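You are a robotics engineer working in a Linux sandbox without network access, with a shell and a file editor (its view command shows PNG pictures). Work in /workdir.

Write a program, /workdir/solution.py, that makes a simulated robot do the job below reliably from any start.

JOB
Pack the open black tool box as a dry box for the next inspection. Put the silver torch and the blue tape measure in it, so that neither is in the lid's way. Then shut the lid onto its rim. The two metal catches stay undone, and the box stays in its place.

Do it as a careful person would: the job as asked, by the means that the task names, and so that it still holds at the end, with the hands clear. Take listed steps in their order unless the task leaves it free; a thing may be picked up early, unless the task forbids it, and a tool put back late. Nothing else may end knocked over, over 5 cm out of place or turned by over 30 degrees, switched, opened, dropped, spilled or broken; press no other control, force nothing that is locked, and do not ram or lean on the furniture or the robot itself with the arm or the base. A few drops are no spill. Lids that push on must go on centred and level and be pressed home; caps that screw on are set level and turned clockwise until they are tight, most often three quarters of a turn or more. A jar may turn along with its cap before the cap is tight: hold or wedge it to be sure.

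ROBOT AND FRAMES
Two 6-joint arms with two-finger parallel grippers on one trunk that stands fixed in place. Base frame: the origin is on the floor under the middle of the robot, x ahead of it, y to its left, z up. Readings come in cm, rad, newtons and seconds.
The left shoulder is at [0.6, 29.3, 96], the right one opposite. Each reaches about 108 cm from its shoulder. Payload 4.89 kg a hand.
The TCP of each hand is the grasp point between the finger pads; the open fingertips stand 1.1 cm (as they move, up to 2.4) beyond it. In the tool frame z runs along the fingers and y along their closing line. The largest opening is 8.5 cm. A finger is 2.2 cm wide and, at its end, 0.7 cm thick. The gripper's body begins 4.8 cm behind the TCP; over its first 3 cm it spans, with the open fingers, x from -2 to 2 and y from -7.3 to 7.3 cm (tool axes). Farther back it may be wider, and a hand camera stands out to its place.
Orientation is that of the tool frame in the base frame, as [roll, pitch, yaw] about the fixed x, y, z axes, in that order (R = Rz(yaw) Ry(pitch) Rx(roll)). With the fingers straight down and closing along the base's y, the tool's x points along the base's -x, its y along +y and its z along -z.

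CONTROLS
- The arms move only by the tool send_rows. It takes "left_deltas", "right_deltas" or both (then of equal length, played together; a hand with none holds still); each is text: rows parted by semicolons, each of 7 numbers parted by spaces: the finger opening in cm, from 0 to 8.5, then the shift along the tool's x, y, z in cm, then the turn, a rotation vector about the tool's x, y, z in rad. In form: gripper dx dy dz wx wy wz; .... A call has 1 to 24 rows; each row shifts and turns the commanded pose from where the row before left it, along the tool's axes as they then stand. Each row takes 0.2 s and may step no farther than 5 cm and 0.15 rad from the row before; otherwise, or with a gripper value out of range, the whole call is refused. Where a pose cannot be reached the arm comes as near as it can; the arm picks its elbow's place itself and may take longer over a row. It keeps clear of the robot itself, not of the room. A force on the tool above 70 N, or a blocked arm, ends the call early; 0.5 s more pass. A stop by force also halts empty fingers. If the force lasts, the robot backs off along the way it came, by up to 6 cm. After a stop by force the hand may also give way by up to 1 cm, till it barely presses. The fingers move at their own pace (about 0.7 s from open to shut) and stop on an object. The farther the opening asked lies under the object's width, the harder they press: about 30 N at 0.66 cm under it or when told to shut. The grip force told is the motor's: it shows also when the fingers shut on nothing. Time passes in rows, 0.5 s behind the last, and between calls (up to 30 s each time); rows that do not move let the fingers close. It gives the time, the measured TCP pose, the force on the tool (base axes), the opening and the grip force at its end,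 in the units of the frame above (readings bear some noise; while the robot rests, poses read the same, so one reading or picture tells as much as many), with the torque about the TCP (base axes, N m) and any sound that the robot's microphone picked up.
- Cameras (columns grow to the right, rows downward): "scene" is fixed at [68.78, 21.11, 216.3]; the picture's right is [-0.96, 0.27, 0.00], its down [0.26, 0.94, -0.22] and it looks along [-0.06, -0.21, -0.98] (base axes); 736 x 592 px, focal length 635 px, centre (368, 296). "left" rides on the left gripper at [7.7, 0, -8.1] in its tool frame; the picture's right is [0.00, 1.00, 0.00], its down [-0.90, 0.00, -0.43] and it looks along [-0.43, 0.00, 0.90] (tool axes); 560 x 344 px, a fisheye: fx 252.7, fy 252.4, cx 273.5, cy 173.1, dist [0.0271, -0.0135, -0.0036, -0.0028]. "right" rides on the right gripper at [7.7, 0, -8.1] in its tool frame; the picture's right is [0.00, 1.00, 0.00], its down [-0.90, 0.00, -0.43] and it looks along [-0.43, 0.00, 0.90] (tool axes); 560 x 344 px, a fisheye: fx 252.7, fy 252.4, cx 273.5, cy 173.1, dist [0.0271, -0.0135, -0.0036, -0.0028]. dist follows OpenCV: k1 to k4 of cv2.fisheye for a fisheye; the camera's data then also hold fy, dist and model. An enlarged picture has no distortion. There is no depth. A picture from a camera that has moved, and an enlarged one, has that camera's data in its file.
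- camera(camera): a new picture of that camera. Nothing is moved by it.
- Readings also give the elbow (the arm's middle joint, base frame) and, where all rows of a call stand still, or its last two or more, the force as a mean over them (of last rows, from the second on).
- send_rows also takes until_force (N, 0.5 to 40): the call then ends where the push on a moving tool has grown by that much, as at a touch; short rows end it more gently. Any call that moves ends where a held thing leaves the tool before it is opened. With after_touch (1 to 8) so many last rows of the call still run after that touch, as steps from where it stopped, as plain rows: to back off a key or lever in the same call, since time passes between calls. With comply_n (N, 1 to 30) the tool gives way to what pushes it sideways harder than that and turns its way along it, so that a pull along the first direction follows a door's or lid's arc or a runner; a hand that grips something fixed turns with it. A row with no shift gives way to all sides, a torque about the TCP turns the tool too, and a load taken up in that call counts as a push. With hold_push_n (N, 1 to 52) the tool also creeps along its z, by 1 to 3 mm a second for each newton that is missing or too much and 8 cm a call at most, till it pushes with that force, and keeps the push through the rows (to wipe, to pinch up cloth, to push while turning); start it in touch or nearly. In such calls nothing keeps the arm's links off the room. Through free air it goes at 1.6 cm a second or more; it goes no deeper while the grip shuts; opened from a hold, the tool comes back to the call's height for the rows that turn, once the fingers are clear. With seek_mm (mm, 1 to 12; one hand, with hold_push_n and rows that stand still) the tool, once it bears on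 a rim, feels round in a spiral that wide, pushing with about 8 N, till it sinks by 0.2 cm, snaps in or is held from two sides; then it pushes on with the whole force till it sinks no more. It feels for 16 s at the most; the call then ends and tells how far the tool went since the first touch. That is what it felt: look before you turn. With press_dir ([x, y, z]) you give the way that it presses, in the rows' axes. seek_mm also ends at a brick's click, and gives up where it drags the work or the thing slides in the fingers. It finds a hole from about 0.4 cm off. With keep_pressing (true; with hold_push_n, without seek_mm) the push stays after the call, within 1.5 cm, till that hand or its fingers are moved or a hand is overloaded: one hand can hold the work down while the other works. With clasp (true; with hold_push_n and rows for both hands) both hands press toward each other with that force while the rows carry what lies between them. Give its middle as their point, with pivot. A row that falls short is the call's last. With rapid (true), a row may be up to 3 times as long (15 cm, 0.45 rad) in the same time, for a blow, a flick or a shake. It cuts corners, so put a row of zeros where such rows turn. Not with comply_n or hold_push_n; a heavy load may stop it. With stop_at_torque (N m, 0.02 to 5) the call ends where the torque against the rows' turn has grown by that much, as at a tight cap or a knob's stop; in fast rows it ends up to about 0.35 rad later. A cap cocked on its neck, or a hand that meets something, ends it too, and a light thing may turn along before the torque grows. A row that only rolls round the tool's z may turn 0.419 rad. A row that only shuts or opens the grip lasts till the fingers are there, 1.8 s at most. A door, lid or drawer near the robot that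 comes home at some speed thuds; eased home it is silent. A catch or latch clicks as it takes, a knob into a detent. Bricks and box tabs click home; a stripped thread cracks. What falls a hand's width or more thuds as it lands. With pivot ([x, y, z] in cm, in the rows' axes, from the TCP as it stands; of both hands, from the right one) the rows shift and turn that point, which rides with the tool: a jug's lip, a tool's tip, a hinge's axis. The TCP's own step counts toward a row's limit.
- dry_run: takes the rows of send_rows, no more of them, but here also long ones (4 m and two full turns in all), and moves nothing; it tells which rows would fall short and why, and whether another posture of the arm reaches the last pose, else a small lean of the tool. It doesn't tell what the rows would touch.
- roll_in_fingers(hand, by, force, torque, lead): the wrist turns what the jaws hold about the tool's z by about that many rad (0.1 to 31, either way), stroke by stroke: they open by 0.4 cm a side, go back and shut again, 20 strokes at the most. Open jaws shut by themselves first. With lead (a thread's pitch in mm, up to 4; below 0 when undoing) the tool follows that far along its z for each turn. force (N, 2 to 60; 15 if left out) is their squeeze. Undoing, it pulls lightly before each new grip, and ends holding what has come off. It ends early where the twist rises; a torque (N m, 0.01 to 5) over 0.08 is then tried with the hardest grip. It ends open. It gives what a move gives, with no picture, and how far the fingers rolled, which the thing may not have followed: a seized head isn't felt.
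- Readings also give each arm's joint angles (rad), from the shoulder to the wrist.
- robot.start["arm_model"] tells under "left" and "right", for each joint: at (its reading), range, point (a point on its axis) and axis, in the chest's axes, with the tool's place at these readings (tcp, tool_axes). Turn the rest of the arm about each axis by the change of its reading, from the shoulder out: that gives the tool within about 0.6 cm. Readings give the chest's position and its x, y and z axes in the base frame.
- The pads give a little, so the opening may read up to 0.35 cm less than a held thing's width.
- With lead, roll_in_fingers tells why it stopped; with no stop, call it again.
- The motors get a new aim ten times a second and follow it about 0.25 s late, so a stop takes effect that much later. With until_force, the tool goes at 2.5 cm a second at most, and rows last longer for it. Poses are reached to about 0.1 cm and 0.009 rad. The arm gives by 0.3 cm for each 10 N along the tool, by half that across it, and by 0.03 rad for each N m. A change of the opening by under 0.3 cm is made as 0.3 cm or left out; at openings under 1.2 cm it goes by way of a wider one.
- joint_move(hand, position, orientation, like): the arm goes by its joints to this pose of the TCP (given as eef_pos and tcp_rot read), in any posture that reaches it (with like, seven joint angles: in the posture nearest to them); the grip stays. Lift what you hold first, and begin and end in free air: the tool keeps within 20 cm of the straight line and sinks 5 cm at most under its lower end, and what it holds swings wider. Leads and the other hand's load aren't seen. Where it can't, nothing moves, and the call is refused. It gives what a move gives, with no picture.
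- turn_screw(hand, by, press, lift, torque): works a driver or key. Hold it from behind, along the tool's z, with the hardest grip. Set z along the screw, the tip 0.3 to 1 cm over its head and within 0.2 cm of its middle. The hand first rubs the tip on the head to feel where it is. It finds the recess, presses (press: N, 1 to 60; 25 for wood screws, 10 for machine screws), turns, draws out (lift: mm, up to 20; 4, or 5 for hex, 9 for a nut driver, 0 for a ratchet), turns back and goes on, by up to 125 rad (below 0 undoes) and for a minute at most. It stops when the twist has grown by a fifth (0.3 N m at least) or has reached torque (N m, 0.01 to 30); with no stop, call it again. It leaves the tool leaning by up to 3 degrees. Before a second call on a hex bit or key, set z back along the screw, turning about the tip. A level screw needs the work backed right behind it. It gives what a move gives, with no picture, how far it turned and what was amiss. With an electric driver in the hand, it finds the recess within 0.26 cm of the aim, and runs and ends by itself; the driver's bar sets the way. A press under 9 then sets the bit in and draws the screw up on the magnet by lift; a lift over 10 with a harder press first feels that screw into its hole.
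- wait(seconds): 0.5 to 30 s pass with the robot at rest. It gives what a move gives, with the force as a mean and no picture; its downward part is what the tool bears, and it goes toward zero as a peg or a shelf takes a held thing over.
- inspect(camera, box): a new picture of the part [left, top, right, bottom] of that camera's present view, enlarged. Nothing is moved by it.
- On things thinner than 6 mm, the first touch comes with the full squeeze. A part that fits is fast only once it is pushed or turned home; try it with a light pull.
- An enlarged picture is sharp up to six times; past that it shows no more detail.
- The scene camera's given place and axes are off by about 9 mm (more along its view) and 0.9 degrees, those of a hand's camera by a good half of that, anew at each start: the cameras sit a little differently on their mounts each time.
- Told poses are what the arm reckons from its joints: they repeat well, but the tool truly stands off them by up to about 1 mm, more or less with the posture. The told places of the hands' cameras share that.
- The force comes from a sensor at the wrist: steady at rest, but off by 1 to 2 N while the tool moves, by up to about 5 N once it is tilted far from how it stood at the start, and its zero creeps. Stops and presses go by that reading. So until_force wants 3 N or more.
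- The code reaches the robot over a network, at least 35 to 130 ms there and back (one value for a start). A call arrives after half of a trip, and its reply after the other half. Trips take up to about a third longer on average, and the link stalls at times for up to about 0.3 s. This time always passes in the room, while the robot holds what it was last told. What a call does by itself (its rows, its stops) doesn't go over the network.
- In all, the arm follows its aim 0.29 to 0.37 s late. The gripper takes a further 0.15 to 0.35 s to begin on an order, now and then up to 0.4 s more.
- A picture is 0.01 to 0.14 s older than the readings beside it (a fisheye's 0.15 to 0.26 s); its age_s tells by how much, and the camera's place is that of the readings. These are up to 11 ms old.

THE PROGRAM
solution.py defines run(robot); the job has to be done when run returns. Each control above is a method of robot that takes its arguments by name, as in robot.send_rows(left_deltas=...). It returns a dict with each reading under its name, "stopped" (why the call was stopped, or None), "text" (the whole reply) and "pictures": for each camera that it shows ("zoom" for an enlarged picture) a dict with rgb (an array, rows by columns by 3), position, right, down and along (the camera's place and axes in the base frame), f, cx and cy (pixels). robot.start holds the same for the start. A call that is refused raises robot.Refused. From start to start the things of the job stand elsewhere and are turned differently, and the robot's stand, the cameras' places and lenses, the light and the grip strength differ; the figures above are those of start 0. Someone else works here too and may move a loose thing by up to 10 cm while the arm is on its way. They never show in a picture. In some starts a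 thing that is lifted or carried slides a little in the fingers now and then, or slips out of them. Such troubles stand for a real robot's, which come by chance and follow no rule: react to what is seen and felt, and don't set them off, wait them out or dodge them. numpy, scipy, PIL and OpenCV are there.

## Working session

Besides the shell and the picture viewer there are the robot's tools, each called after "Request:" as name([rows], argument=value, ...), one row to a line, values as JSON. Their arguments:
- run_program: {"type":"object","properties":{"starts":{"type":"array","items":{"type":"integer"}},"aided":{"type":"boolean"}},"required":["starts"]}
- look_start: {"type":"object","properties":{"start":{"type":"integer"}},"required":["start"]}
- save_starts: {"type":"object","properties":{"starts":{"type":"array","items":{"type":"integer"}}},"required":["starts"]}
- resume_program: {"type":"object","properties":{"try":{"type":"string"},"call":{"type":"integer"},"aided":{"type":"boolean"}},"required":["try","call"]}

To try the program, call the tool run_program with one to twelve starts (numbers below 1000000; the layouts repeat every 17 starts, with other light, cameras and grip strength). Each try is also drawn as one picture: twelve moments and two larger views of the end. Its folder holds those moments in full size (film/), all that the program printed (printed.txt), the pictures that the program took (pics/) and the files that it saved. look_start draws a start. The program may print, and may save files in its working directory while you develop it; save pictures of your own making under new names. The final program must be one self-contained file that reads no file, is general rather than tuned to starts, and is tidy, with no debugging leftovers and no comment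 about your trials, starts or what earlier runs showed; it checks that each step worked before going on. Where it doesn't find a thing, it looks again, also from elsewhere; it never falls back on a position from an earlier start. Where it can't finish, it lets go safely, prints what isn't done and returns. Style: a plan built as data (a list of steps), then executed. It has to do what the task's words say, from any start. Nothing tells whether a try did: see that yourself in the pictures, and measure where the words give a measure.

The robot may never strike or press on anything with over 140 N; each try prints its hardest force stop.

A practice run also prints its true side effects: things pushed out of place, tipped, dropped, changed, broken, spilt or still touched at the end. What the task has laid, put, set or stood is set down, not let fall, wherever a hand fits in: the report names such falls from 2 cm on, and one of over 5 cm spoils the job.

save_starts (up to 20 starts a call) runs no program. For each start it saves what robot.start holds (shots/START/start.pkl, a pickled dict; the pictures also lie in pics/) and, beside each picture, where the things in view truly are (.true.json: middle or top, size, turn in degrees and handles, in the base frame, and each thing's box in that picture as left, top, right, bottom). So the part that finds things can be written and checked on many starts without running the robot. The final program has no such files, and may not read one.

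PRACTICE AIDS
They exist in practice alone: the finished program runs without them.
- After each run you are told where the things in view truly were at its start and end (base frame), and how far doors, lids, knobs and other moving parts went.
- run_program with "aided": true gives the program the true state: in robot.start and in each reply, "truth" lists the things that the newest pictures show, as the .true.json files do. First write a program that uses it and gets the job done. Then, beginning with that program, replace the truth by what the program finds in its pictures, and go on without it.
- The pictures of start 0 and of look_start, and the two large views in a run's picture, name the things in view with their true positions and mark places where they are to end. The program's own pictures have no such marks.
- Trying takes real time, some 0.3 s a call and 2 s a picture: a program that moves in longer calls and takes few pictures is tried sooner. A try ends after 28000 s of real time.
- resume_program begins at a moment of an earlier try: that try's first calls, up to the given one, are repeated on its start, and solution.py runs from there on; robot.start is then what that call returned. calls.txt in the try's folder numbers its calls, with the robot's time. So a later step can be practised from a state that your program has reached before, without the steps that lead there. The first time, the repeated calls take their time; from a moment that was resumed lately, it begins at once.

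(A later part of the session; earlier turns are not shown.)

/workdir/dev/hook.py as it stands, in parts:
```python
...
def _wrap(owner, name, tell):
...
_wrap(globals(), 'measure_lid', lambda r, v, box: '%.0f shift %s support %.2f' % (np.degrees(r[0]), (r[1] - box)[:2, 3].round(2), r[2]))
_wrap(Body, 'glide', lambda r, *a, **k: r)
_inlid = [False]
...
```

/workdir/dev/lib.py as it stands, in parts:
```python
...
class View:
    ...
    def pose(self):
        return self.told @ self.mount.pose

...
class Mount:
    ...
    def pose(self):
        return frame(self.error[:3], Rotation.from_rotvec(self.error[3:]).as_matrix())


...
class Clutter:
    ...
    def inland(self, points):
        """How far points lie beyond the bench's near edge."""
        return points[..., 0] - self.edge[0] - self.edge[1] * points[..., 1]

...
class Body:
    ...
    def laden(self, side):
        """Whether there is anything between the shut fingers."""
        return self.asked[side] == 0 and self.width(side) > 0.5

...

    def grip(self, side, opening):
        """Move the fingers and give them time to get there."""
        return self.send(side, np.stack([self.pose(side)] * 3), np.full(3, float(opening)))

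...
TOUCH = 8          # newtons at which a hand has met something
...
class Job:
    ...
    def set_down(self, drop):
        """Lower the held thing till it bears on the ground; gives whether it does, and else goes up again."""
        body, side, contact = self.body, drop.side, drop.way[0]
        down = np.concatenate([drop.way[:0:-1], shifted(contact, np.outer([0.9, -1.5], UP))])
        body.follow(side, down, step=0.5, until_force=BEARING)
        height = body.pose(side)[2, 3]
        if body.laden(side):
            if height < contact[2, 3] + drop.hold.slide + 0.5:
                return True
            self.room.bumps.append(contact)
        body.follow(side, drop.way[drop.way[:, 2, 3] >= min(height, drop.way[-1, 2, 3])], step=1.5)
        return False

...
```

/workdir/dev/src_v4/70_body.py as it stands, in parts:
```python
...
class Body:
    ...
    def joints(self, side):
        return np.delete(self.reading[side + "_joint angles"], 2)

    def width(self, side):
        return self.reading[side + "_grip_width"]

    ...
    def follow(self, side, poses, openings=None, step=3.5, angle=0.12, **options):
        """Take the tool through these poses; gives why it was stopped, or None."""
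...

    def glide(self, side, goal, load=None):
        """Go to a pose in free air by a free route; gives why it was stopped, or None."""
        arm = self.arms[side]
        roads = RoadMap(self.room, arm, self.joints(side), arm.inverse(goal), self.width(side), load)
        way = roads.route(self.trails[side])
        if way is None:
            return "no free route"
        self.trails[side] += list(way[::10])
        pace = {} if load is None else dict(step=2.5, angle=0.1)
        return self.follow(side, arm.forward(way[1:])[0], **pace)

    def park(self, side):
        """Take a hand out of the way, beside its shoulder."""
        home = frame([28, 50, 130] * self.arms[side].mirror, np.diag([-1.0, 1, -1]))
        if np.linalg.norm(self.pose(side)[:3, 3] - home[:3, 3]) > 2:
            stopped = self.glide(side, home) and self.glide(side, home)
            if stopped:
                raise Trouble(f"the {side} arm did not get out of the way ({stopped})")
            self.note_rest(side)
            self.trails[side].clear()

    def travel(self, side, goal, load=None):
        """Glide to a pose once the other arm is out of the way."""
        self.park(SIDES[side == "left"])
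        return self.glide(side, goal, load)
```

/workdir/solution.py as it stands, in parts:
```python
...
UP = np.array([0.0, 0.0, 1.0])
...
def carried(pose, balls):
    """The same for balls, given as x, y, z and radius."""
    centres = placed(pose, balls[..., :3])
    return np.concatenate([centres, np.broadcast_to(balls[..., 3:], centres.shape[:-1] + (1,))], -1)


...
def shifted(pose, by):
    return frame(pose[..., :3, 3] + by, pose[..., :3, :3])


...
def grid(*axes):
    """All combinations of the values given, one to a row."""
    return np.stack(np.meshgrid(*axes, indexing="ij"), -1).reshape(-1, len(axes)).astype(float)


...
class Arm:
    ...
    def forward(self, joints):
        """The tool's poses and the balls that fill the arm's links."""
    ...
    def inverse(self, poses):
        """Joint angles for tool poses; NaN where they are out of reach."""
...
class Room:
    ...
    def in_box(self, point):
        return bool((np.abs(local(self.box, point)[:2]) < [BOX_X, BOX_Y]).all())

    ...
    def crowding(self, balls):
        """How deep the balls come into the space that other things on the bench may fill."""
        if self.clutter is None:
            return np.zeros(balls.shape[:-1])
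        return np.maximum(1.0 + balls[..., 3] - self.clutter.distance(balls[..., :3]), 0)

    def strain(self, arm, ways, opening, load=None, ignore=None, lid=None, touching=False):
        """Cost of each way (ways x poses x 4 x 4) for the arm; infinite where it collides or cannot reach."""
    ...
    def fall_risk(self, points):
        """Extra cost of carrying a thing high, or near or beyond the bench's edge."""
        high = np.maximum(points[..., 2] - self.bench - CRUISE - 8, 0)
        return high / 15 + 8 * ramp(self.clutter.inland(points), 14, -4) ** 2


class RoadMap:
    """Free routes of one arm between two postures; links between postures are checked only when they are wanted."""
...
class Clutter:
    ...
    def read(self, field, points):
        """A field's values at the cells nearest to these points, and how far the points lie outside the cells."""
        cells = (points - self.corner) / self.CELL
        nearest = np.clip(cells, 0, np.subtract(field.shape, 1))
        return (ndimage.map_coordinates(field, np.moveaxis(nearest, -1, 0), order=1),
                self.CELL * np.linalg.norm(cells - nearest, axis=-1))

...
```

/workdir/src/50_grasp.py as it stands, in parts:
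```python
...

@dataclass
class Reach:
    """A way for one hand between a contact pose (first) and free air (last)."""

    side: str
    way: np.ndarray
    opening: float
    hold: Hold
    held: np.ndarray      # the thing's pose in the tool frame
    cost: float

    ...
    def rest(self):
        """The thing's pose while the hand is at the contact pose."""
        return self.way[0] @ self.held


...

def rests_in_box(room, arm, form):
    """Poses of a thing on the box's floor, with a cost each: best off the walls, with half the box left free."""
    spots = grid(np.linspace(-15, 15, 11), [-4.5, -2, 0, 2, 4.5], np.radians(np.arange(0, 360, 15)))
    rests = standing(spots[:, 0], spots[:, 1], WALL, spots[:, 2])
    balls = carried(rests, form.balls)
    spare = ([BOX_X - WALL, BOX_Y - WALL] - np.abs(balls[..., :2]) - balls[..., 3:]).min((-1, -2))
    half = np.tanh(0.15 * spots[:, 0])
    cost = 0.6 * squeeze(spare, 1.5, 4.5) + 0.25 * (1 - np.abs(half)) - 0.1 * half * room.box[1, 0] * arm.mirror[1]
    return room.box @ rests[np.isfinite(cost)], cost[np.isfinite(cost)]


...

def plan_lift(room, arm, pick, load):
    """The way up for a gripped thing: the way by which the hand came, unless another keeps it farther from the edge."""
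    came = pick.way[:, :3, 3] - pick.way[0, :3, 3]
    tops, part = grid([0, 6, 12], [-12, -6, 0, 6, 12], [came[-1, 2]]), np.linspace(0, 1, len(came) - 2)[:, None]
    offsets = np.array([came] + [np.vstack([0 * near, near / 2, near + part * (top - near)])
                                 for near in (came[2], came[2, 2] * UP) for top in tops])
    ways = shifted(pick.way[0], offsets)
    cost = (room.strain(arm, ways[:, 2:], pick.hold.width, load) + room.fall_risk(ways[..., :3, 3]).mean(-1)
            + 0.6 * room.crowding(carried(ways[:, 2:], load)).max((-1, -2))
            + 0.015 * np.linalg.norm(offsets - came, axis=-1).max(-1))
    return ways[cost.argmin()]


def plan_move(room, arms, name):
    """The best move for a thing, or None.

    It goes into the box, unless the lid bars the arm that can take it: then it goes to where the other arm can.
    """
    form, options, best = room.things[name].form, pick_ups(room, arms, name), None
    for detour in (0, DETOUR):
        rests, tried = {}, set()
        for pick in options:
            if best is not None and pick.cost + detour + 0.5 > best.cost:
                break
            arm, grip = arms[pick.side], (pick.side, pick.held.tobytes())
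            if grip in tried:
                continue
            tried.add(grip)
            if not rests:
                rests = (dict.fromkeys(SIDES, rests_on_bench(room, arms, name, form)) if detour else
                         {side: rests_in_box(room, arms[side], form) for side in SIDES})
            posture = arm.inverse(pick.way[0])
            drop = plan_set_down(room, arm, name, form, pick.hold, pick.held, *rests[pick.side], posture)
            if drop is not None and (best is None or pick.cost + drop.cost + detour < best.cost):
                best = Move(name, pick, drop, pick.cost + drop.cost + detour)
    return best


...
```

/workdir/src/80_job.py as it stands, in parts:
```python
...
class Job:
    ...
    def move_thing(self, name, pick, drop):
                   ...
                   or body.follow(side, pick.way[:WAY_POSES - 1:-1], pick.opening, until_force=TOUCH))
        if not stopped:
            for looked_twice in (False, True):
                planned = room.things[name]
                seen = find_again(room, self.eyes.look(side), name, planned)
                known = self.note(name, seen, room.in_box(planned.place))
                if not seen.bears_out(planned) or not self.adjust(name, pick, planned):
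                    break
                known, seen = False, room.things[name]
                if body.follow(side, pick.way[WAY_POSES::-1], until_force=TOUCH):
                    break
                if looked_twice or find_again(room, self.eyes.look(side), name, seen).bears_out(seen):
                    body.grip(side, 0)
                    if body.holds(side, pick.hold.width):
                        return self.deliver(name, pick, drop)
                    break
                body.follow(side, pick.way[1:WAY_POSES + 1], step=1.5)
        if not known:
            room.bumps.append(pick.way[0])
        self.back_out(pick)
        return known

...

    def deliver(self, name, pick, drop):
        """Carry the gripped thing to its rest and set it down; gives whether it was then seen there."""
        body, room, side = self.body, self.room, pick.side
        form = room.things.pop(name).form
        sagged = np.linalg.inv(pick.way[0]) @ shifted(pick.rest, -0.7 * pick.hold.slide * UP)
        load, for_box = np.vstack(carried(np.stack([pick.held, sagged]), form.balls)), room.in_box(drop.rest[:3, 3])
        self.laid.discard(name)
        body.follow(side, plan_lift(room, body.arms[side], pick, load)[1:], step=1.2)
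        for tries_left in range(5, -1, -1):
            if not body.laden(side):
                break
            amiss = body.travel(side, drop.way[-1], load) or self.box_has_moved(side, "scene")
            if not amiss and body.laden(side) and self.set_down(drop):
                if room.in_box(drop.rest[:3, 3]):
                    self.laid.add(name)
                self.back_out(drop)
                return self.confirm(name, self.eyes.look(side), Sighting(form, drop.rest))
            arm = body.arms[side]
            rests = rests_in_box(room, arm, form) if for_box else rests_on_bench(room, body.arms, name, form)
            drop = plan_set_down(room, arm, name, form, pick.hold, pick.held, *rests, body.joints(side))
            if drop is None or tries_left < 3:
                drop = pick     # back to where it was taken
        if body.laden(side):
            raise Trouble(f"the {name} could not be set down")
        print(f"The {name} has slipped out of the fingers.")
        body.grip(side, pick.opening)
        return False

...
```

```bash
cd /workdir; python - <<'E'
p='src/50_grasp.py'; s=open(p).read()
a=s.index("def plan_lift("); b=s.index("def plan_move(")
s=s[:a]+'''def plan_carry(room, arm, name, pick, drop):
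    """The carry between a pick-up and a set-down.

    The thing goes up the way that the hand came, unless another way keeps it farther from the bench's edge.
    """
    sagged = np.linalg.inv(pick.way[0]) @ shifted(pick.rest, -0.7 * pick.hold.slide * UP)
    load = np.vstack(carried(np.stack([pick.held, sagged]), room.things[name].form.balls))
    came = pick.way[:, :3, 3] - pick.way[0, :3, 3]
    tops, part = grid([0, 6, 12], [-12, -6, 0, 6, 12], [came[-1, 2]]), np.linspace(0, 1, len(came) - 2)[:, None]
    offsets = np.array([came] + [np.vstack([0 * near, near / 2, near + part * (top - near)])
                                 for near in (came[2], came[2, 2] * UP) for top in tops])
    lifts = shifted(pick.way[0], offsets)
    cost = (room.strain(arm, lifts[:, 2:], pick.hold.width, load, name) + room.fall_risk(lifts[..., :3, 3]).mean(-1)
            + 0.6 * room.crowding(carried(lifts[:, 2:], load)).max((-1, -2))
            + 0.015 * np.linalg.norm(offsets - came, axis=-1).max(-1))
    lift = lifts[cost.argmin()]
    roads = RoadMap(room, arm, arm.inverse(lift[-1]), arm.inverse(drop.way[-1]), pick.hold.width, load)
    return Carry(load, lift, roads.route([]))


'''+s[b:]
s=s.replace('''def rests_in_box(room, arm, form):''','''@dataclass
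class Carry:
    """How a gripped thing is to travel."""

    load: np.ndarray      # balls in the tool frame that fill the thing, also after it has sagged
    lift: np.ndarray      # tool poses from the pick-up into free air
    route: np.ndarray     # postures from there to the set-down's way, or None


def rests_in_box(room, arm, form):''')
open(p,'w').write(s)

p='src/70_body.py'; s=open(p).read()
old=s[s.index("    def glide("):s.index("    def park(")]
new='''    def glide(self, side, goal, load=None, route=None):
        """Go to a pose in free air by the route given, or else by any free one; gives why it was stopped, or None."""
        arm = self.arms[side]
        if route is None:
            roads = RoadMap(self.room, arm, self.joints(side), arm.inverse(goal), self.width(side), load)
            route = roads.route(self.trails[side])
        if route is None:
            return "no free route"
        self.trails[side] += list(route[::10])
        pace = {} if load is None else dict(step=2.5, angle=0.1)
        return self.follow(side, arm.forward(route[1:])[0], **pace)

'''
s=s.replace(old,new)
s=s.replace("def travel(self, side, goal, load=None):","def travel(self, side, goal, load=None, route=None):").replace("return self.glide(side, goal, load)","return self.glide(side, goal, load, route)")
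open(p,'w').write(s)

p='src/80_job.py'; s=open(p).read()
s=s.replace('''                known, seen = False, room.things[name]
                if body.follow''','''                known, seen = False, room.things[name]
                carry = plan_carry(room, body.arms[side], name, pick, drop)
                if body.follow''')
s=s.replace("return self.deliver(name, pick, drop)","return self.deliver(name, pick, carry, drop)")
s=s.replace("def deliver(self, name, pick, drop):","def deliver(self, name, pick, carry, drop):")
old=s[s.index("        form = room.things.pop(name).form\n"):s.index("        for tries_left in range(5, -1, -1):")]
s=s.replace(old,'''        form, for_box = room.things.pop(name).form, room.in_box(drop.rest[:3, 3])
        self.laid.discard(name)
        route = None if body.follow(side, carry.lift[1:], step=1.2) else carry.route
''')
s=s.replace("amiss = body.travel(side, drop.way[-1], load) or","amiss = body.travel(side, drop.way[-1], carry.load, route) or")
s=s.replace('''            arm = body.arms[side]
            rests = rests_in_box''','''            arm, route = body.arms[side], None
            rests = rests_in_box''')
open(p,'w').write(s)
E
dev/build.sh; awk 'length>120' solution.py; sed -n '/def move_thing/,/def set_down/p' solution.py; python -m pyflakes solution.py 2>&1 | head
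```

```text
    def move_thing(self, name, pick, drop):
        """One go at a planned move; gives whether it is known afterwards where the thing is.

        The hand looks at the thing from a little way off, and again with the fingers round it. If that leaves
        a doubt, it draws back for a better look before it grips.
        """
        body, room, side = self.body, self.room, pick.side
        known = False
        stopped = (body.travel(side, pick.way[-1])
                   or body.follow(side, pick.way[:WAY_POSES - 1:-1], pick.opening, until_force=TOUCH))
        if not stopped:
            for looked_twice in (False, True):
                planned = room.things[name]
                seen = find_again(room, self.eyes.look(side), name, planned)
                known = self.note(name, seen, room.in_box(planned.place))
                if not seen.bears_out(planned) or not self.adjust(name, pick, planned):
                    break
                known, seen = False, room.things[name]
                carry = plan_carry(room, body.arms[side], name, pick, drop)
                if body.follow(side, pick.way[WAY_POSES::-1], until_force=TOUCH):
                    break
                if looked_twice or find_again(room, self.eyes.look(side), name, seen).bears_out(seen):
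                    body.grip(side, 0)
                    if body.holds(side, pick.hold.width):
                        return self.deliver(name, pick, carry, drop)
                    break
                body.follow(side, pick.way[1:WAY_POSES + 1], step=1.5)
        if not known:
            room.bumps.append(pick.way[0])
        self.back_out(pick)
        return known

    def adjust(self, name, pick, planned):
        """Shift a pick-up to where the thing was last seen; gives whether its way is still free."""
        way = self.room.things[name].pose @ np.linalg.inv(planned.pose) @ pick.way
        if self.room.strain(self.body.arms[pick.side], way[None], pick.opening, ignore=name)[0] > pick.cost + 0.7:
            return False
        pick.way = way
        return True

    def back_out(self, reach):
        """If the hand is on this way, open it and take it back along the way to free air."""
        body, side = self.body, reach.side
        distance = np.linalg.norm(reach.way[:, :3, 3] - body.pose(side)[:3, 3], axis=1)
        if distance.min() < 5:
            if body.asked[side] < reach.opening:
                body.grip(side, reach.opening)
            body.follow(side, reach.way[min(distance.argmin() + 1, len(distance) - 1):], step=1.5)

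    def deliver(self, name, pick, carry, drop):
        """Carry the gripped thing to its rest and set it down; gives whether it was then seen there."""
        body, room, side = self.body, self.room, pick.side
        form, for_box = room.things.pop(name).form, room.in_box(drop.rest[:3, 3])
        self.laid.discard(name)
        route = None if body.follow(side, carry.lift[1:], step=1.2) else carry.route
        for tries_left in range(5, -1, -1):
            if not body.laden(side):
                break
            amiss = body.travel(side, drop.way[-1], carry.load, route) or self.box_has_moved(side, "scene")
            if not amiss and body.laden(side) and self.set_down(drop):
                if room.in_box(drop.rest[:3, 3]):
                    self.laid.add(name)
                self.back_out(drop)
                return self.confirm(name, self.eyes.look(side), Sighting(form, drop.rest))
            arm, route = body.arms[side], None
            rests = rests_in_box(room, arm, form) if for_box else rests_on_bench(room, body.arms, name, form)
            drop = plan_set_down(room, arm, name, form, pick.hold, pick.held, *rests, body.joints(side))
            if drop is None or tries_left < 3:
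                drop = pick     # back to where it was taken
        if body.laden(side):
            raise Trouble(f"the {name} could not be set down")
        print(f"The {name} has slipped out of the fingers.")
        body.grip(side, pick.opening)
        return False

    def set_down(self, drop):
python3.13: No module named pyflakes
```

```bash
cd /workdir; python - <<'E'
p='src/70_body.py'; s=open(p).read()
s=s.replace('''    def grip(self, side, opening):''','''    def rise(self, side, way, **options):
        """Go up along the part of a rising way that lies above the hand; gives why it was stopped, or None."""
        return self.follow(side, way[way[:, 2, 3] >= min(self.pose(side)[2, 3], way[-1, 2, 3])], step=1.5, **options)

    def grip(self, side, opening):''')
open(p,'w').write(s)
p='src/80_job.py'; s=open(p).read()
s=s.replace('''        route = None if body.follow(side, carry.lift[1:], step=1.2) else carry.route
''','''        stuck = body.follow(side, carry.lift[1:], step=1.2) and body.rise(side, carry.lift, until_force=TOUCH)
        route = None if stuck else carry.route
''')
s=s.replace('''        height = body.pose(side)[2, 3]
        if body.laden(side):
            if height < contact[2, 3] + drop.hold.slide + 0.5:''','''        if body.laden(side):
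            if body.pose(side)[2, 3] < contact[2, 3] + drop.hold.slide + 0.5:''')
s=s.replace('''        body.follow(side, drop.way[drop.way[:, 2, 3] >= min(height, drop.way[-1, 2, 3])], step=1.5)
''','''        body.rise(side, drop.way)
''')
open(p,'w').write(s)
p='dev/hook.py'; s=open(p).read()
s=s.replace("_wrap(Body, 'glide',","_wrap(globals(), 'plan_carry', lambda r, room, arm, name, pick, drop: 'spot top %s route %s' % ((r.lift[-1] - r.lift[0])[:3, 3].round(1), None if r.route is None else room.clutter.inland(arm.forward(r.route)[0][:, :3, 3]).min().round(1)))\n_wrap(Body, 'glide',")
open(p,'w').write(s)
E
dev/build.sh dev/hook.py; awk 'length>120' dev/lib.py; sed -n '/def set_down/,/def check_c/p' dev/lib.py
```

```text
    def set_down(self, drop):
        """Lower the held thing till it bears on the ground; gives whether it does, and else goes up again."""
        body, side, contact = self.body, drop.side, drop.way[0]
        down = np.concatenate([drop.way[:0:-1], shifted(contact, np.outer([0.9, -1.5], UP))])
        body.follow(side, down, step=0.5, until_force=BEARING)
        if body.laden(side):
            if body.pose(side)[2, 3] < contact[2, 3] + drop.hold.slide + 0.5:
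                return True
            self.room.bumps.append(contact)
        body.rise(side, drop.way)
        return False

    def check_contents(self):
```

Request:
run_program(starts=[313,332,311,306,328,315,18,33,21,25], aided=true)

```text
start 313: the program ran to its end; ended at 294 s after 125 calls; force stops 0; side effects: none; picture: runs/043_start313/film.png
truly, at the start (base frame, cm): torch middle [62.7, -29.6, 95.2], turned 161.0 degrees; tool box middle [75.0, 10.3, 99.1], turned 96.0 degrees; tape measure middle [76.8, 43.7, 96.3], turned 13.0 degrees; tool box lid middle [57.1, 8.3, 114.8], turned to 105.0 degrees (shut 0.0, open 105.0)
truly, at the end (base frame, cm): tool box middle [74.9, 10.3, 99.1], turned 96.0 degrees; tool box lid middle [74.9, 10.3, 109.8], turned to -0.0 degrees (shut 0.0, open 105.0)
truly, parts that move: tool box lid turns from 0 (shut) to 105 (open) degrees: 105 at the start, -0 to 105 on the way, -0 at the end; right tool box catch turns from 0 (shut) to 90 (open) degrees: 90 at the start, 90 to 90 on the way, 90 at the end; left tool box catch turns from 0 (shut) to 90 (open) degrees: 90 at the start, 90 to 90 on the way, 90 at the end; kitchen scale tare button slides from 0 (shut) to 2 (open) mm: -0 at the start, -0 to -0 on the way, -0 at the end; long carton flap turns from 0 (shut) to 150 (open) degrees: 104.9 at the start, 104.9 to 104.9 on the way, 104.9 at the end; meter power button slides from 0 (shut) to 2 (open) mm: -0 at the start, -0 to -0 on the way, -0 at the end; camera light button slides from 0 (shut) to 2 (open) mm: -0 at the start, -0 to -0 on the way, -0 at the end; camera power button slides from 0 (shut) to 2 (open) mm: -0 at the start, -0 to -0 on the way, -0 at the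 end

cpu 29.8 #125 Done: take the hands clear.

start 332: the program ran to its end; ended at 440 s after 189 calls; force stops 0; side effects: none; picture: runs/043_start332/film.png
truly, at the start (base frame, cm): torch middle [59.9, -29.0, 95.2], turned 19.0 degrees; tool box middle [68.4, -7.6, 99.1], turned 177.0 degrees; tape measure middle [76.8, 16.7, 96.3], turned -58.0 degrees; tool box lid middle [67.4, -25.6, 114.8], turned to 105.0 degrees (shut 0.0, open 105.0); right tool box catch middle [58.0, 6.1, 101.4], turned to 90.0 degrees (shut 0.0, open 90.0)
truly, at the end (base frame, cm): torch middle [74.0, -8.9, 95.2], turned -1.0 degrees; tool box middle [68.3, -7.7, 99.1], turned 177.0 degrees; tape measure middle [59.0, -9.3, 96.7], turned -63.0 degrees; tool box lid middle [68.3, -7.8, 109.8], turned to -0.0 degrees (shut 0.0, open 105.0)
truly, parts that move: tool box lid turns from 0 (shut) to 105 (open) degrees: 105 at the start, -0 to 105 on the way, -0 at the end; right tool box catch turns from 0 (shut) to 90 (open) degrees: 90 at the start, 90 to 90 on the way, 90 at the end; left tool box catch turns from 0 (shut) to 90 (open) degrees: 90 at the start, 90 to 90 on the way, 90 at the end; kitchen scale tare button slides from 0 (shut) to 2 (open) mm: -0 at the start, -0 to -0 on the way, -0 at the end; recorder power button slides from 0 (shut) to 2 (open) mm: -0 at the start, -0 to -0 on the way, -0 at the end; camera box dust flap turns from 0 (shut) to 140 (open) degrees: 88.8 at the start, 88.8 to 88.8 on the way, 88.8 at the end; camera box inner flap turns from 0 (shut) to 150 (open) degrees: 93 at the start, 93 to 93 on the way, 93 at the end; long carton flap turns from 0 (shut) to 150 (open) degrees: 104.9 at the start,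 104.9 to 104.9 on the way, 104.9 at the end
#49 [stopped] stopped in row 13 (left hand): the held thing left the tool; the commanded pose is now the
#49 [!] heard: thud
#50 The tape measure has slipped out of the fingers.
#51 move_thing False
#117 [stopped] stopped in row 9 (left hand): the held thing left the tool; the commanded pose is now the 
#118 The torch has slipped out of the fingers.
#119 move_thing False
cpu 42.8 #189 Done: take the hands clear.

start 311: the program ran to its end; ended at 446 s after 182 calls; force stops 0; side effects: none; picture: runs/043_start311/film.png
truly, at the start (base frame, cm): torch middle [64.9, -26.5, 95.2], turned 17.0 degrees; tool box middle [70.0, -4.7, 99.1], turned 7.0 degrees; tape measure middle [74.7, 34.8, 96.3], turned -165.0 degrees; tool box lid middle [67.7, 13.1, 114.8], turned to 105.0 degrees (shut 0.0, open 105.0)
truly, at the end (base frame, cm): torch middle [75.9, -3.5, 95.6], turned -9.0 degrees; tool box middle [70.0, -4.7, 99.1], turned 7.0 degrees; tape measure middle [61.6, -5.7, 96.7], turned 173.0 degrees; tool box lid middle [70.0, -4.6, 109.8], turned to -0.0 degrees (shut 0.0, open 105.0)
truly, parts that move: tool box lid turns from 0 (shut) to 105 (open) degrees: 105 at the start, -0 to 105 on the way, -0 at the end; left tool box catch turns from 0 (shut) to 90 (open) degrees: 90 at the start, 90 to 90 on the way, 90 at the end; right tool box catch turns from 0 (shut) to 90 (open) degrees: 90 at the start, 90 to 90 on the way, 90 at the end; long carton flap turns from 0 (shut) to 150 (open) degrees: 104.9 at the start, 104.9 to 104.9 on the way, 104.9 at the end; meter power button slides from 0 (shut) to 2 (open) mm: -0 at the start, -0 to -0 on the way, -0 at the end; practice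 wall hatch turns from 0 (shut) to 130 (open) degrees: 0 at the start, 0 to 0 on the way, 0 at the end; kitchen scale tare button slides from 0 (shut) to 2 (open) mm: -0 at the start, -0 to -0 on the way, -0 at the end
#46 follow stopped in row 3 ( F [-0.6, 0.1, 0.2] w 5.59 lid [105.0]
#47 move_thing False
#67 [stopped] stopped in row 5 (right hand): the held thing left the tool; the commanded pose is now the
#68 The torch has slipped out of the fingers.
#69 move_thing False
cpu 59.6 #182 Done: take the hands clear.

start 306: the program ran to its end; ended at 336 s after 147 calls; force stops 0; side effects: none; picture: runs/043_start306/film.png
truly, at the start (base frame, cm): torch middle [71.0, -37.2, 95.2], turned 143.0 degrees; tool box middle [72.6, -3.0, 99.1], turned -88.0 degrees; tape measure middle [61.6, 36.6, 96.3], turned -46.0 degrees; tool box lid middle [90.6, -2.4, 114.8], turned to 105.0 degrees (shut 0.0, open 105.0)
truly, at the end (base frame, cm): torch middle [73.3, -9.0, 95.6], turned 121.0 degrees; tool box middle [72.6, -3.0, 99.1], turned -88.0 degrees; tape measure middle [71.1, 6.3, 96.7], turned -133.0 degrees; tool box lid middle [72.7, -3.0, 109.8], turned to -0.0 degrees (shut 0.0, open 105.0)
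truly, parts that move: tool box lid turns from 0 (shut) to 105 (open) degrees: 105 at the start, -0 to 105 on the way, -0 at the end; left tool box catch turns from 0 (shut) to 90 (open) degrees: 90 at the start, 90 to 90 on the way, 90 at the end; right tool box catch turns from 0 (shut) to 90 (open) degrees: 90 at the start, 90 to 90 on the way, 90 at the end; kitchen scale tare button slides from 0 (shut) to 2 (open) mm: -0 at the start, -0 to -0 on the way, -0 at the end; camera box inner flap turns from 0 (shut) to 150 (open) degrees: 93 at the start, 93 to 93 on the way, 93 at the end; camera box dust flap turns from 0 (shut) to 140 (open) degrees: 88.8 at the start, 88.8 to 88.8 on the way, 88.8 at the end; camera box end flap turns from 0 (shut) to 160 (open) degrees: 90 at the start, 90 to 90 on the way, 90 at the end; case zip slides from 104 (shut) to 0 (open) mm: 0 at the start, 0 to 0 on the way, 0 at the end
#49 [stopped] stopped in row 18 (left hand): the held thing left the tool; the commanded pose is now the
#49 [!] heard: thud
#50 The tape measure has slipped out of the fingers.
#51 move_thing False
cpu 26.1 #147 Done: take the hands clear.

start 328: the program ran to its end; ended at 659 s after 275 calls; force stops 0; side effects: none; picture: runs/043_start328/film.png
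truly, at the start (base frame, cm): torch middle [64.9, -26.5, 95.2], turned 17.0 degrees; tool box middle [70.0, -4.7, 99.1], turned 7.0 degrees; tape measure middle [74.7, 34.8, 96.3], turned -165.0 degrees; tool box lid middle [67.7, 13.1, 114.8], turned to 105.0 degrees (shut 0.0, open 105.0); left tool box catch middle [60.7, -19.1, 101.4], turned to 90.0 degrees (shut 0.0, open 90.0)
truly, at the end (base frame, cm): torch middle [64.3, -5.0, 95.5], turned 19.0 degrees; tool box middle [70.0, -4.7, 99.1], turned 7.0 degrees; tape measure middle [79.4, -3.1, 95.0], turned -8.0 degrees; tool box lid middle [70.0, -4.6, 109.8], turned to -0.0 degrees (shut 0.0, open 105.0)
truly, parts that move: tool box lid turns from 0 (shut) to 105 (open) degrees: 105 at the start, -0 to 105 on the way, -0 at the end; left tool box catch turns from 0 (shut) to 90 (open) degrees: 90 at the start, 90 to 90 on the way, 90 at the end; right tool box catch turns from 0 (shut) to 90 (open) degrees: 90 at the start, 90 to 90 on the way, 90 at the end; long carton flap turns from 0 (shut) to 150 (open) degrees: 104.9 at the start, 104.9 to 104.9 on the way, 104.9 at the end; meter power button slides from 0 (shut) to 2 (open) mm: -0 at the start, -0 to -0 on the way, -0 at the end; kitchen scale tare button slides from 0 (shut) to 2 (open) mm: -0 at the start, -0 to -0 on the way, -0 at the end; zip case lid turns from 0 (shut) to 178 (open) degrees: 167.3 at the start, 167.3 to 167.3 on the way, 167.3 at the end; recorder power button slides from 0 (shut) to 2 (open) mm: -0 at the start, -0 to -0 on the way, -0 at the end
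solution.py:1133: RuntimeWarning: invalid value encountered in divide
  return inside / max(inside.sum(), 5 / cell ** 2) - 1.3 * band / band.sum()
gers.
#56 move_thing False
#76 [stopped] stopped in row 5 (right hand): the held thing left the tool; the commanded pose is now the
#77 The torch has slipped out of the fingers.
#78 move_thing False
#120 [stopped] stopped in row 7 (left hand): the held thing left the tool; the commanded pose is now the 
#120 [!] heard: thud
#120 glide stopped in row 7 (left hand): the held thing left the tool; the commanded pose is now the measured one
#120 The tape measure has slipped out of the fingers.
#121 move_thing False
#141 [stopped] stopped in row 9 (left hand): the held thing left the tool; the commanded pose is now the 
#142 The tape measure has slipped out of the fingers.
#143 move_thing False
#200 [stopped] stopped in row 16 (right hand): the held thing left the tool; the commanded pose is now th
#200 [!] heard: thud
#201 The tape measure has slipped out of the fingers.
#202 move_thing False
cpu 86.1 #275 Done: take the hands clear.

start 315: the program ran to its end; ended at 408 s after 171 calls; force stops 0; side effects: none; picture: runs/043_start315/film.png
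truly, at the start (base frame, cm): torch middle [59.9, -29.0, 95.2], turned 19.0 degrees; tool box middle [68.4, -7.6, 99.1], turned 177.0 degrees; tape measure middle [76.8, 16.7, 96.3], turned -58.0 degrees; tool box lid middle [67.4, -25.6, 114.8], turned to 105.0 degrees (shut 0.0, open 105.0); right tool box catch middle [58.0, 6.1, 101.4], turned to 90.0 degrees (shut 0.0, open 90.0)
truly, at the end (base frame, cm): torch middle [73.4, -8.7, 94.9], turned -2.0 degrees; tool box middle [68.3, -7.9, 99.1], turned 177.0 degrees; tape measure middle [59.0, -9.5, 96.7], turned -63.0 degrees; tool box lid middle [68.3, -8.0, 109.8], turned to -0.0 degrees (shut 0.0, open 105.0)
truly, parts that move: tool box lid turns from 0 (shut) to 105 (open) degrees: 105 at the start, -0 to 105 on the way, -0 at the end; right tool box catch turns from 0 (shut) to 90 (open) degrees: 90 at the start, 90 to 90 on the way, 90 at the end; left tool box catch turns from 0 (shut) to 90 (open) degrees: 90 at the start, 90 to 90 on the way, 90 at the end; long carton flap turns from 0 (shut) to 150 (open) degrees: 104.9 at the start, 104.9 to 104.9 on the way, 104.9 at the end; kitchen scale tare button slides from 0 (shut) to 2 (open) mm: -0 at the start, -0 to -0 on the way, -0 at the end; recorder power button slides from 0 (shut) to 2 (open) mm: -0 at the start, -0 to -0 on the way, -0 at the end; camera box dust flap turns from 0 (shut) to 140 (open) degrees: 88.8 at the start, 88.8 to 88.8 on the way, 88.8 at the end; camera box inner flap turns from 0 (shut) to 150 (open) degrees: 93 at the start, 93 to 93 on the way, 93 at the end
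#99 [stopped] stopped in row 7 (left hand): the held thing left the tool; the commanded pose is now the 
#100 The torch has slipped out of the fingers.
#101 move_thing False
cpu 39.0 #171 Done: take the hands clear.

start 18: the program ran to its end; ended at 413 s after 157 calls; force stops 0; side effects: none; picture: runs/043_start18/film.png
truly, at the start (base frame, cm): torch middle [64.4, -51.8, 95.2], turned 121.0 degrees; tool box middle [67.5, -8.1, 99.1], turned -14.0 degrees; tape measure middle [72.2, 28.1, 96.3], turned 34.0 degrees; tool box lid middle [71.8, 9.4, 114.8], turned to 105.0 degrees (shut 0.0, open 105.0); left tool box catch middle [53.5, -18.2, 101.4], turned to 90.0 degrees (shut 0.0, open 90.0)
truly, at the end (base frame, cm): torch middle [73.6, -9.3, 94.9], turned 137.0 degrees; tool box middle [67.5, -8.0, 99.1], turned -14.0 degrees; tape measure middle [59.0, -4.1, 96.7], turned 62.0 degrees; tool box lid middle [67.5, -7.9, 109.8], turned to -0.0 degrees (shut 0.0, open 105.0)
truly, parts that move: tool box lid turns from 0 (shut) to 105 (open) degrees: 105 at the start, -0 to 105 on the way, -0 at the end; left tool box catch turns from 0 (shut) to 90 (open) degrees: 90 at the start, 90 to 90 on the way, 90 at the end; right tool box catch turns from 0 (shut) to 90 (open) degrees: 90 at the start, 90 to 90 on the way, 90 at the end; kitchen scale tare button slides from 0 (shut) to 2 (open) mm: -0 at the start, -0 to -0 on the way, -0 at the end; camera box dust flap turns from 0 (shut) to 140 (open) degrees: 88.8 at the start, 88.8 to 88.8 on the way, 88.8 at the end; recorder power button slides from 0 (shut) to 2 (open) mm: -0 at the start, -0 to -0 on the way, -0 at the end; camera box inner flap turns from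 0 (shut) to 150 (open) degrees: 93 at the start, 93 to 93 on the way, 93 at the end; camera box end flap turns from 0 (shut) to 160 (open) degrees: 90 at the start, 90 to 90 on the way, 90 at the end
#49 [stopped] stopped in row 19 (left hand): the held thing left the tool; the commanded pose is now the
#49 [!] heard: thud
#49 glide stopped in row 19 (left hand): the held thing left the tool; the commanded pose is now the measured one
#49 The tape measure has slipped out of the fingers.
#50 move_thing False
#146 measure_lid 10 shift [-1.89 -0.39] support 0.44
cpu 66.1 #157 Done: take the hands clear.

start 33: the program ran to its end; ended at 427 s after 176 calls; force stops 0; side effects: none; picture: runs/043_start33/film.png
truly, at the start (base frame, cm): torch middle [72.7, -29.2, 95.2], turned 81.0 degrees; tool box middle [67.8, 2.9, 99.1], turned -7.0 degrees; tape measure middle [74.0, 29.6, 96.3], turned 139.0 degrees; tool box lid middle [70.0, 20.7, 114.8], turned to 105.0 degrees (shut 0.0, open 105.0); left tool box catch middle [55.0, -8.7, 101.4], turned to 90.0 degrees (shut 0.0, open 90.0)
truly, at the end (base frame, cm): tool box middle [67.6, 3.1, 99.1], turned -7.0 degrees; tool box lid middle [67.6, 3.1, 109.8], turned to -0.0 degrees (shut 0.0, open 105.0)
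truly, parts that move: tool box lid turns from 0 (shut) to 105 (open) degrees: 105 at the start, -0 to 105 on the way, -0 at the end; left tool box catch turns from 0 (shut) to 90 (open) degrees: 90 at the start, 90 to 90 on the way, 90 at the end; right tool box catch turns from 0 (shut) to 90 (open) degrees: 90 at the start, 90 to 90 on the way, 90 at the end; kitchen scale tare button slides from 0 (shut) to 2 (open) mm: -0 at the start, -0 to -0 on the way, -0 at the end; camera box dust flap turns from 0 (shut) to 140 (open) degrees: 88.8 at the start, 88.8 to 88.8 on the way, 88.8 at the end; recorder power button slides from 0 (shut) to 2 (open) mm: -0 at the start, -0 to -0 on the way, -0 at the end; camera box inner flap turns from 0 (shut) to 150 (open) degrees: 93 at the start, 93 to 93 on the way, 93 at the end; camera box end flap turns from 0 (shut) to 160 (open) degrees: 90 at the start, 90 to 90 on the way, 90 at the end
#81 [stopped] stopped in row 7 (left hand): the held thing left the tool; the commanded pose is now the 
#81 [!] heard: thud
#81 glide stopped in row 7 (left hand): the held thing left the tool; the commanded pose is now the measured one
#81 The tape measure has slipped out of the fingers.
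#82 move_thing False
#103 [stopped] stopped in row 8 (left hand): the held thing left the tool; the commanded pose is now the 
#103 [!] heard: thud
#103 glide stopped in row 8 (left hand): the held thing left the tool; the commanded pose is now the measured one
#103 The tape measure has slipped out of the fingers.
#104 move_thing False
cpu 59.8 #176 Done: take the hands clear.

start 21: the program ran to its end; ended at 353 s after 142 calls; force stops 0; side effects: none; picture: runs/043_start21/film.png
truly, at the start (base frame, cm): torch middle [74.2, -49.5, 95.2], turned 83.0 degrees; tool box middle [71.8, 7.3, 99.1], turned -174.0 degrees; tape measure middle [70.8, 31.1, 96.3], turned 19.0 degrees; tool box lid middle [73.6, -10.5, 114.8], turned to 105.0 degrees (shut 0.0, open 105.0); right tool box catch middle [59.3, 19.3, 101.4], turned to 90.0 degrees (shut 0.0, open 90.0)
truly, at the end (base frame, cm): tool box middle [71.8, 7.3, 99.1], turned -174.0 degrees; tool box lid middle [71.8, 7.3, 109.8], turned to -0.0 degrees (shut 0.0, open 105.0)
truly, parts that move: tool box lid turns from 0 (shut) to 105 (open) degrees: 105 at the start, -0 to 105 on the way, -0 at the end; right tool box catch turns from 0 (shut) to 90 (open) degrees: 90 at the start, 90 to 90 on the way, 90 at the end; left tool box catch turns from 0 (shut) to 90 (open) degrees: 90 at the start, 90 to 90 on the way, 90 at the end; kitchen scale tare button slides from 0 (shut) to 2 (open) mm: -0 at the start, -0 to -0 on the way, -0 at the end; camera box dust flap turns from 0 (shut) to 140 (open) degrees: 88.8 at the start, 88.8 to 88.8 on the way, 88.8 at the end; camera box inner flap turns from 0 (shut) to 150 (open) degrees: 93 at the start, 93 to 93 on the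 way, 93 at the end; camera box end flap turns from 0 (shut) to 160 (open) degrees: 90 at the start, 90 to 90 on the way, 90 at the end; recorder power button slides from 0 (shut) to 2 (open) mm: -0 at the start, -0 to -0 on the way, -0 at the end

cpu 46.4 #142 Done: take the hands clear.

start 25: the program ran to its end; ended at 536 s after 227 calls; force stops 0; side effects: none; picture: runs/043_start25/film.png
truly, at the start (base frame, cm): torch middle [62.5, -55.8, 95.2], turned -34.0 degrees; tool box middle [68.6, -0.8, 99.1], turned -40.0 degrees; tape measure middle [57.4, 32.1, 96.3], turned -133.0 degrees; tool box lid middle [80.2, 12.9, 114.8], turned to 105.0 degrees (shut 0.0, open 105.0); left tool box catch middle [51.5, -3.5, 101.4], turned to 90.0 degrees (shut 0.0, open 90.0)
truly, at the end (base frame, cm): torch middle [73.6, -4.5, 95.6], turned -9.0 degrees; tool box middle [68.6, -0.8, 99.1], turned -40.0 degrees; tape measure middle [64.1, 3.3, 96.7], turned 170.0 degrees; tool box lid middle [68.6, -0.7, 109.8], turned to -0.0 degrees (shut 0.0, open 105.0)
truly, parts that move: tool box lid turns from 0 (shut) to 105 (open) degrees: 105 at the start, -0 to 105 on the way, -0 at the end; left tool box catch turns from 0 (shut) to 90 (open) degrees: 90 at the start, 90 to 90 on the way, 90 at the end; right tool box catch turns from 0 (shut) to 90 (open) degrees: 90 at the start, 90 to 90 on the way, 90 at the end; kitchen scale tare button slides from 0 (shut) to 2 (open) mm: -0 at the start, -0 to -0 on the way, -0 at the end; recorder power button slides from 0 (shut) to 2 (open) mm: -0 at the start, -0 to -0 on the way, -0 at the end; camera box dust flap turns from 0 (shut) to 140 (open) degrees: 88.8 at the start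, 88.8 to 88.8 on the way, 88.8 at the end; camera box inner flap turns from 0 (shut) to 150 (open) degrees: 93 at the start, 93 to 93 on the way, 93 at the end; record button slides from 0 (shut) to 2 (open) mm: -0 at the start, -0 to -0 on the way, -0 at the end
#86 [stopped] stopped in row 20 (left hand): the held thing left the tool; the commanded pose is now the
#86 [!] heard: thud
#87 The tape measure has slipped out of the fingers.
#88 move_thing False
#108 [stopped] stopped in row 9 (left hand): the held thing left the tool; the commanded pose is now the 
#109 The tape measure has slipped out of the fingers.
#110 move_thing False
#130 [stopped] stopped in row 15 (left hand): the held thing left the tool; the commanded pose is now the
#130 [!] heard: thud
#131 The tape measure has slipped out of the fingers.
#132 move_thing False
#152 [stopped] stopped in row 9 (left hand): the held thing left the tool; the commanded pose is now the 
#153 The tape measure has slipped out of the fingers.
#154 move_thing False
cpu 71.4 #227 Done: take the hands clear.
```

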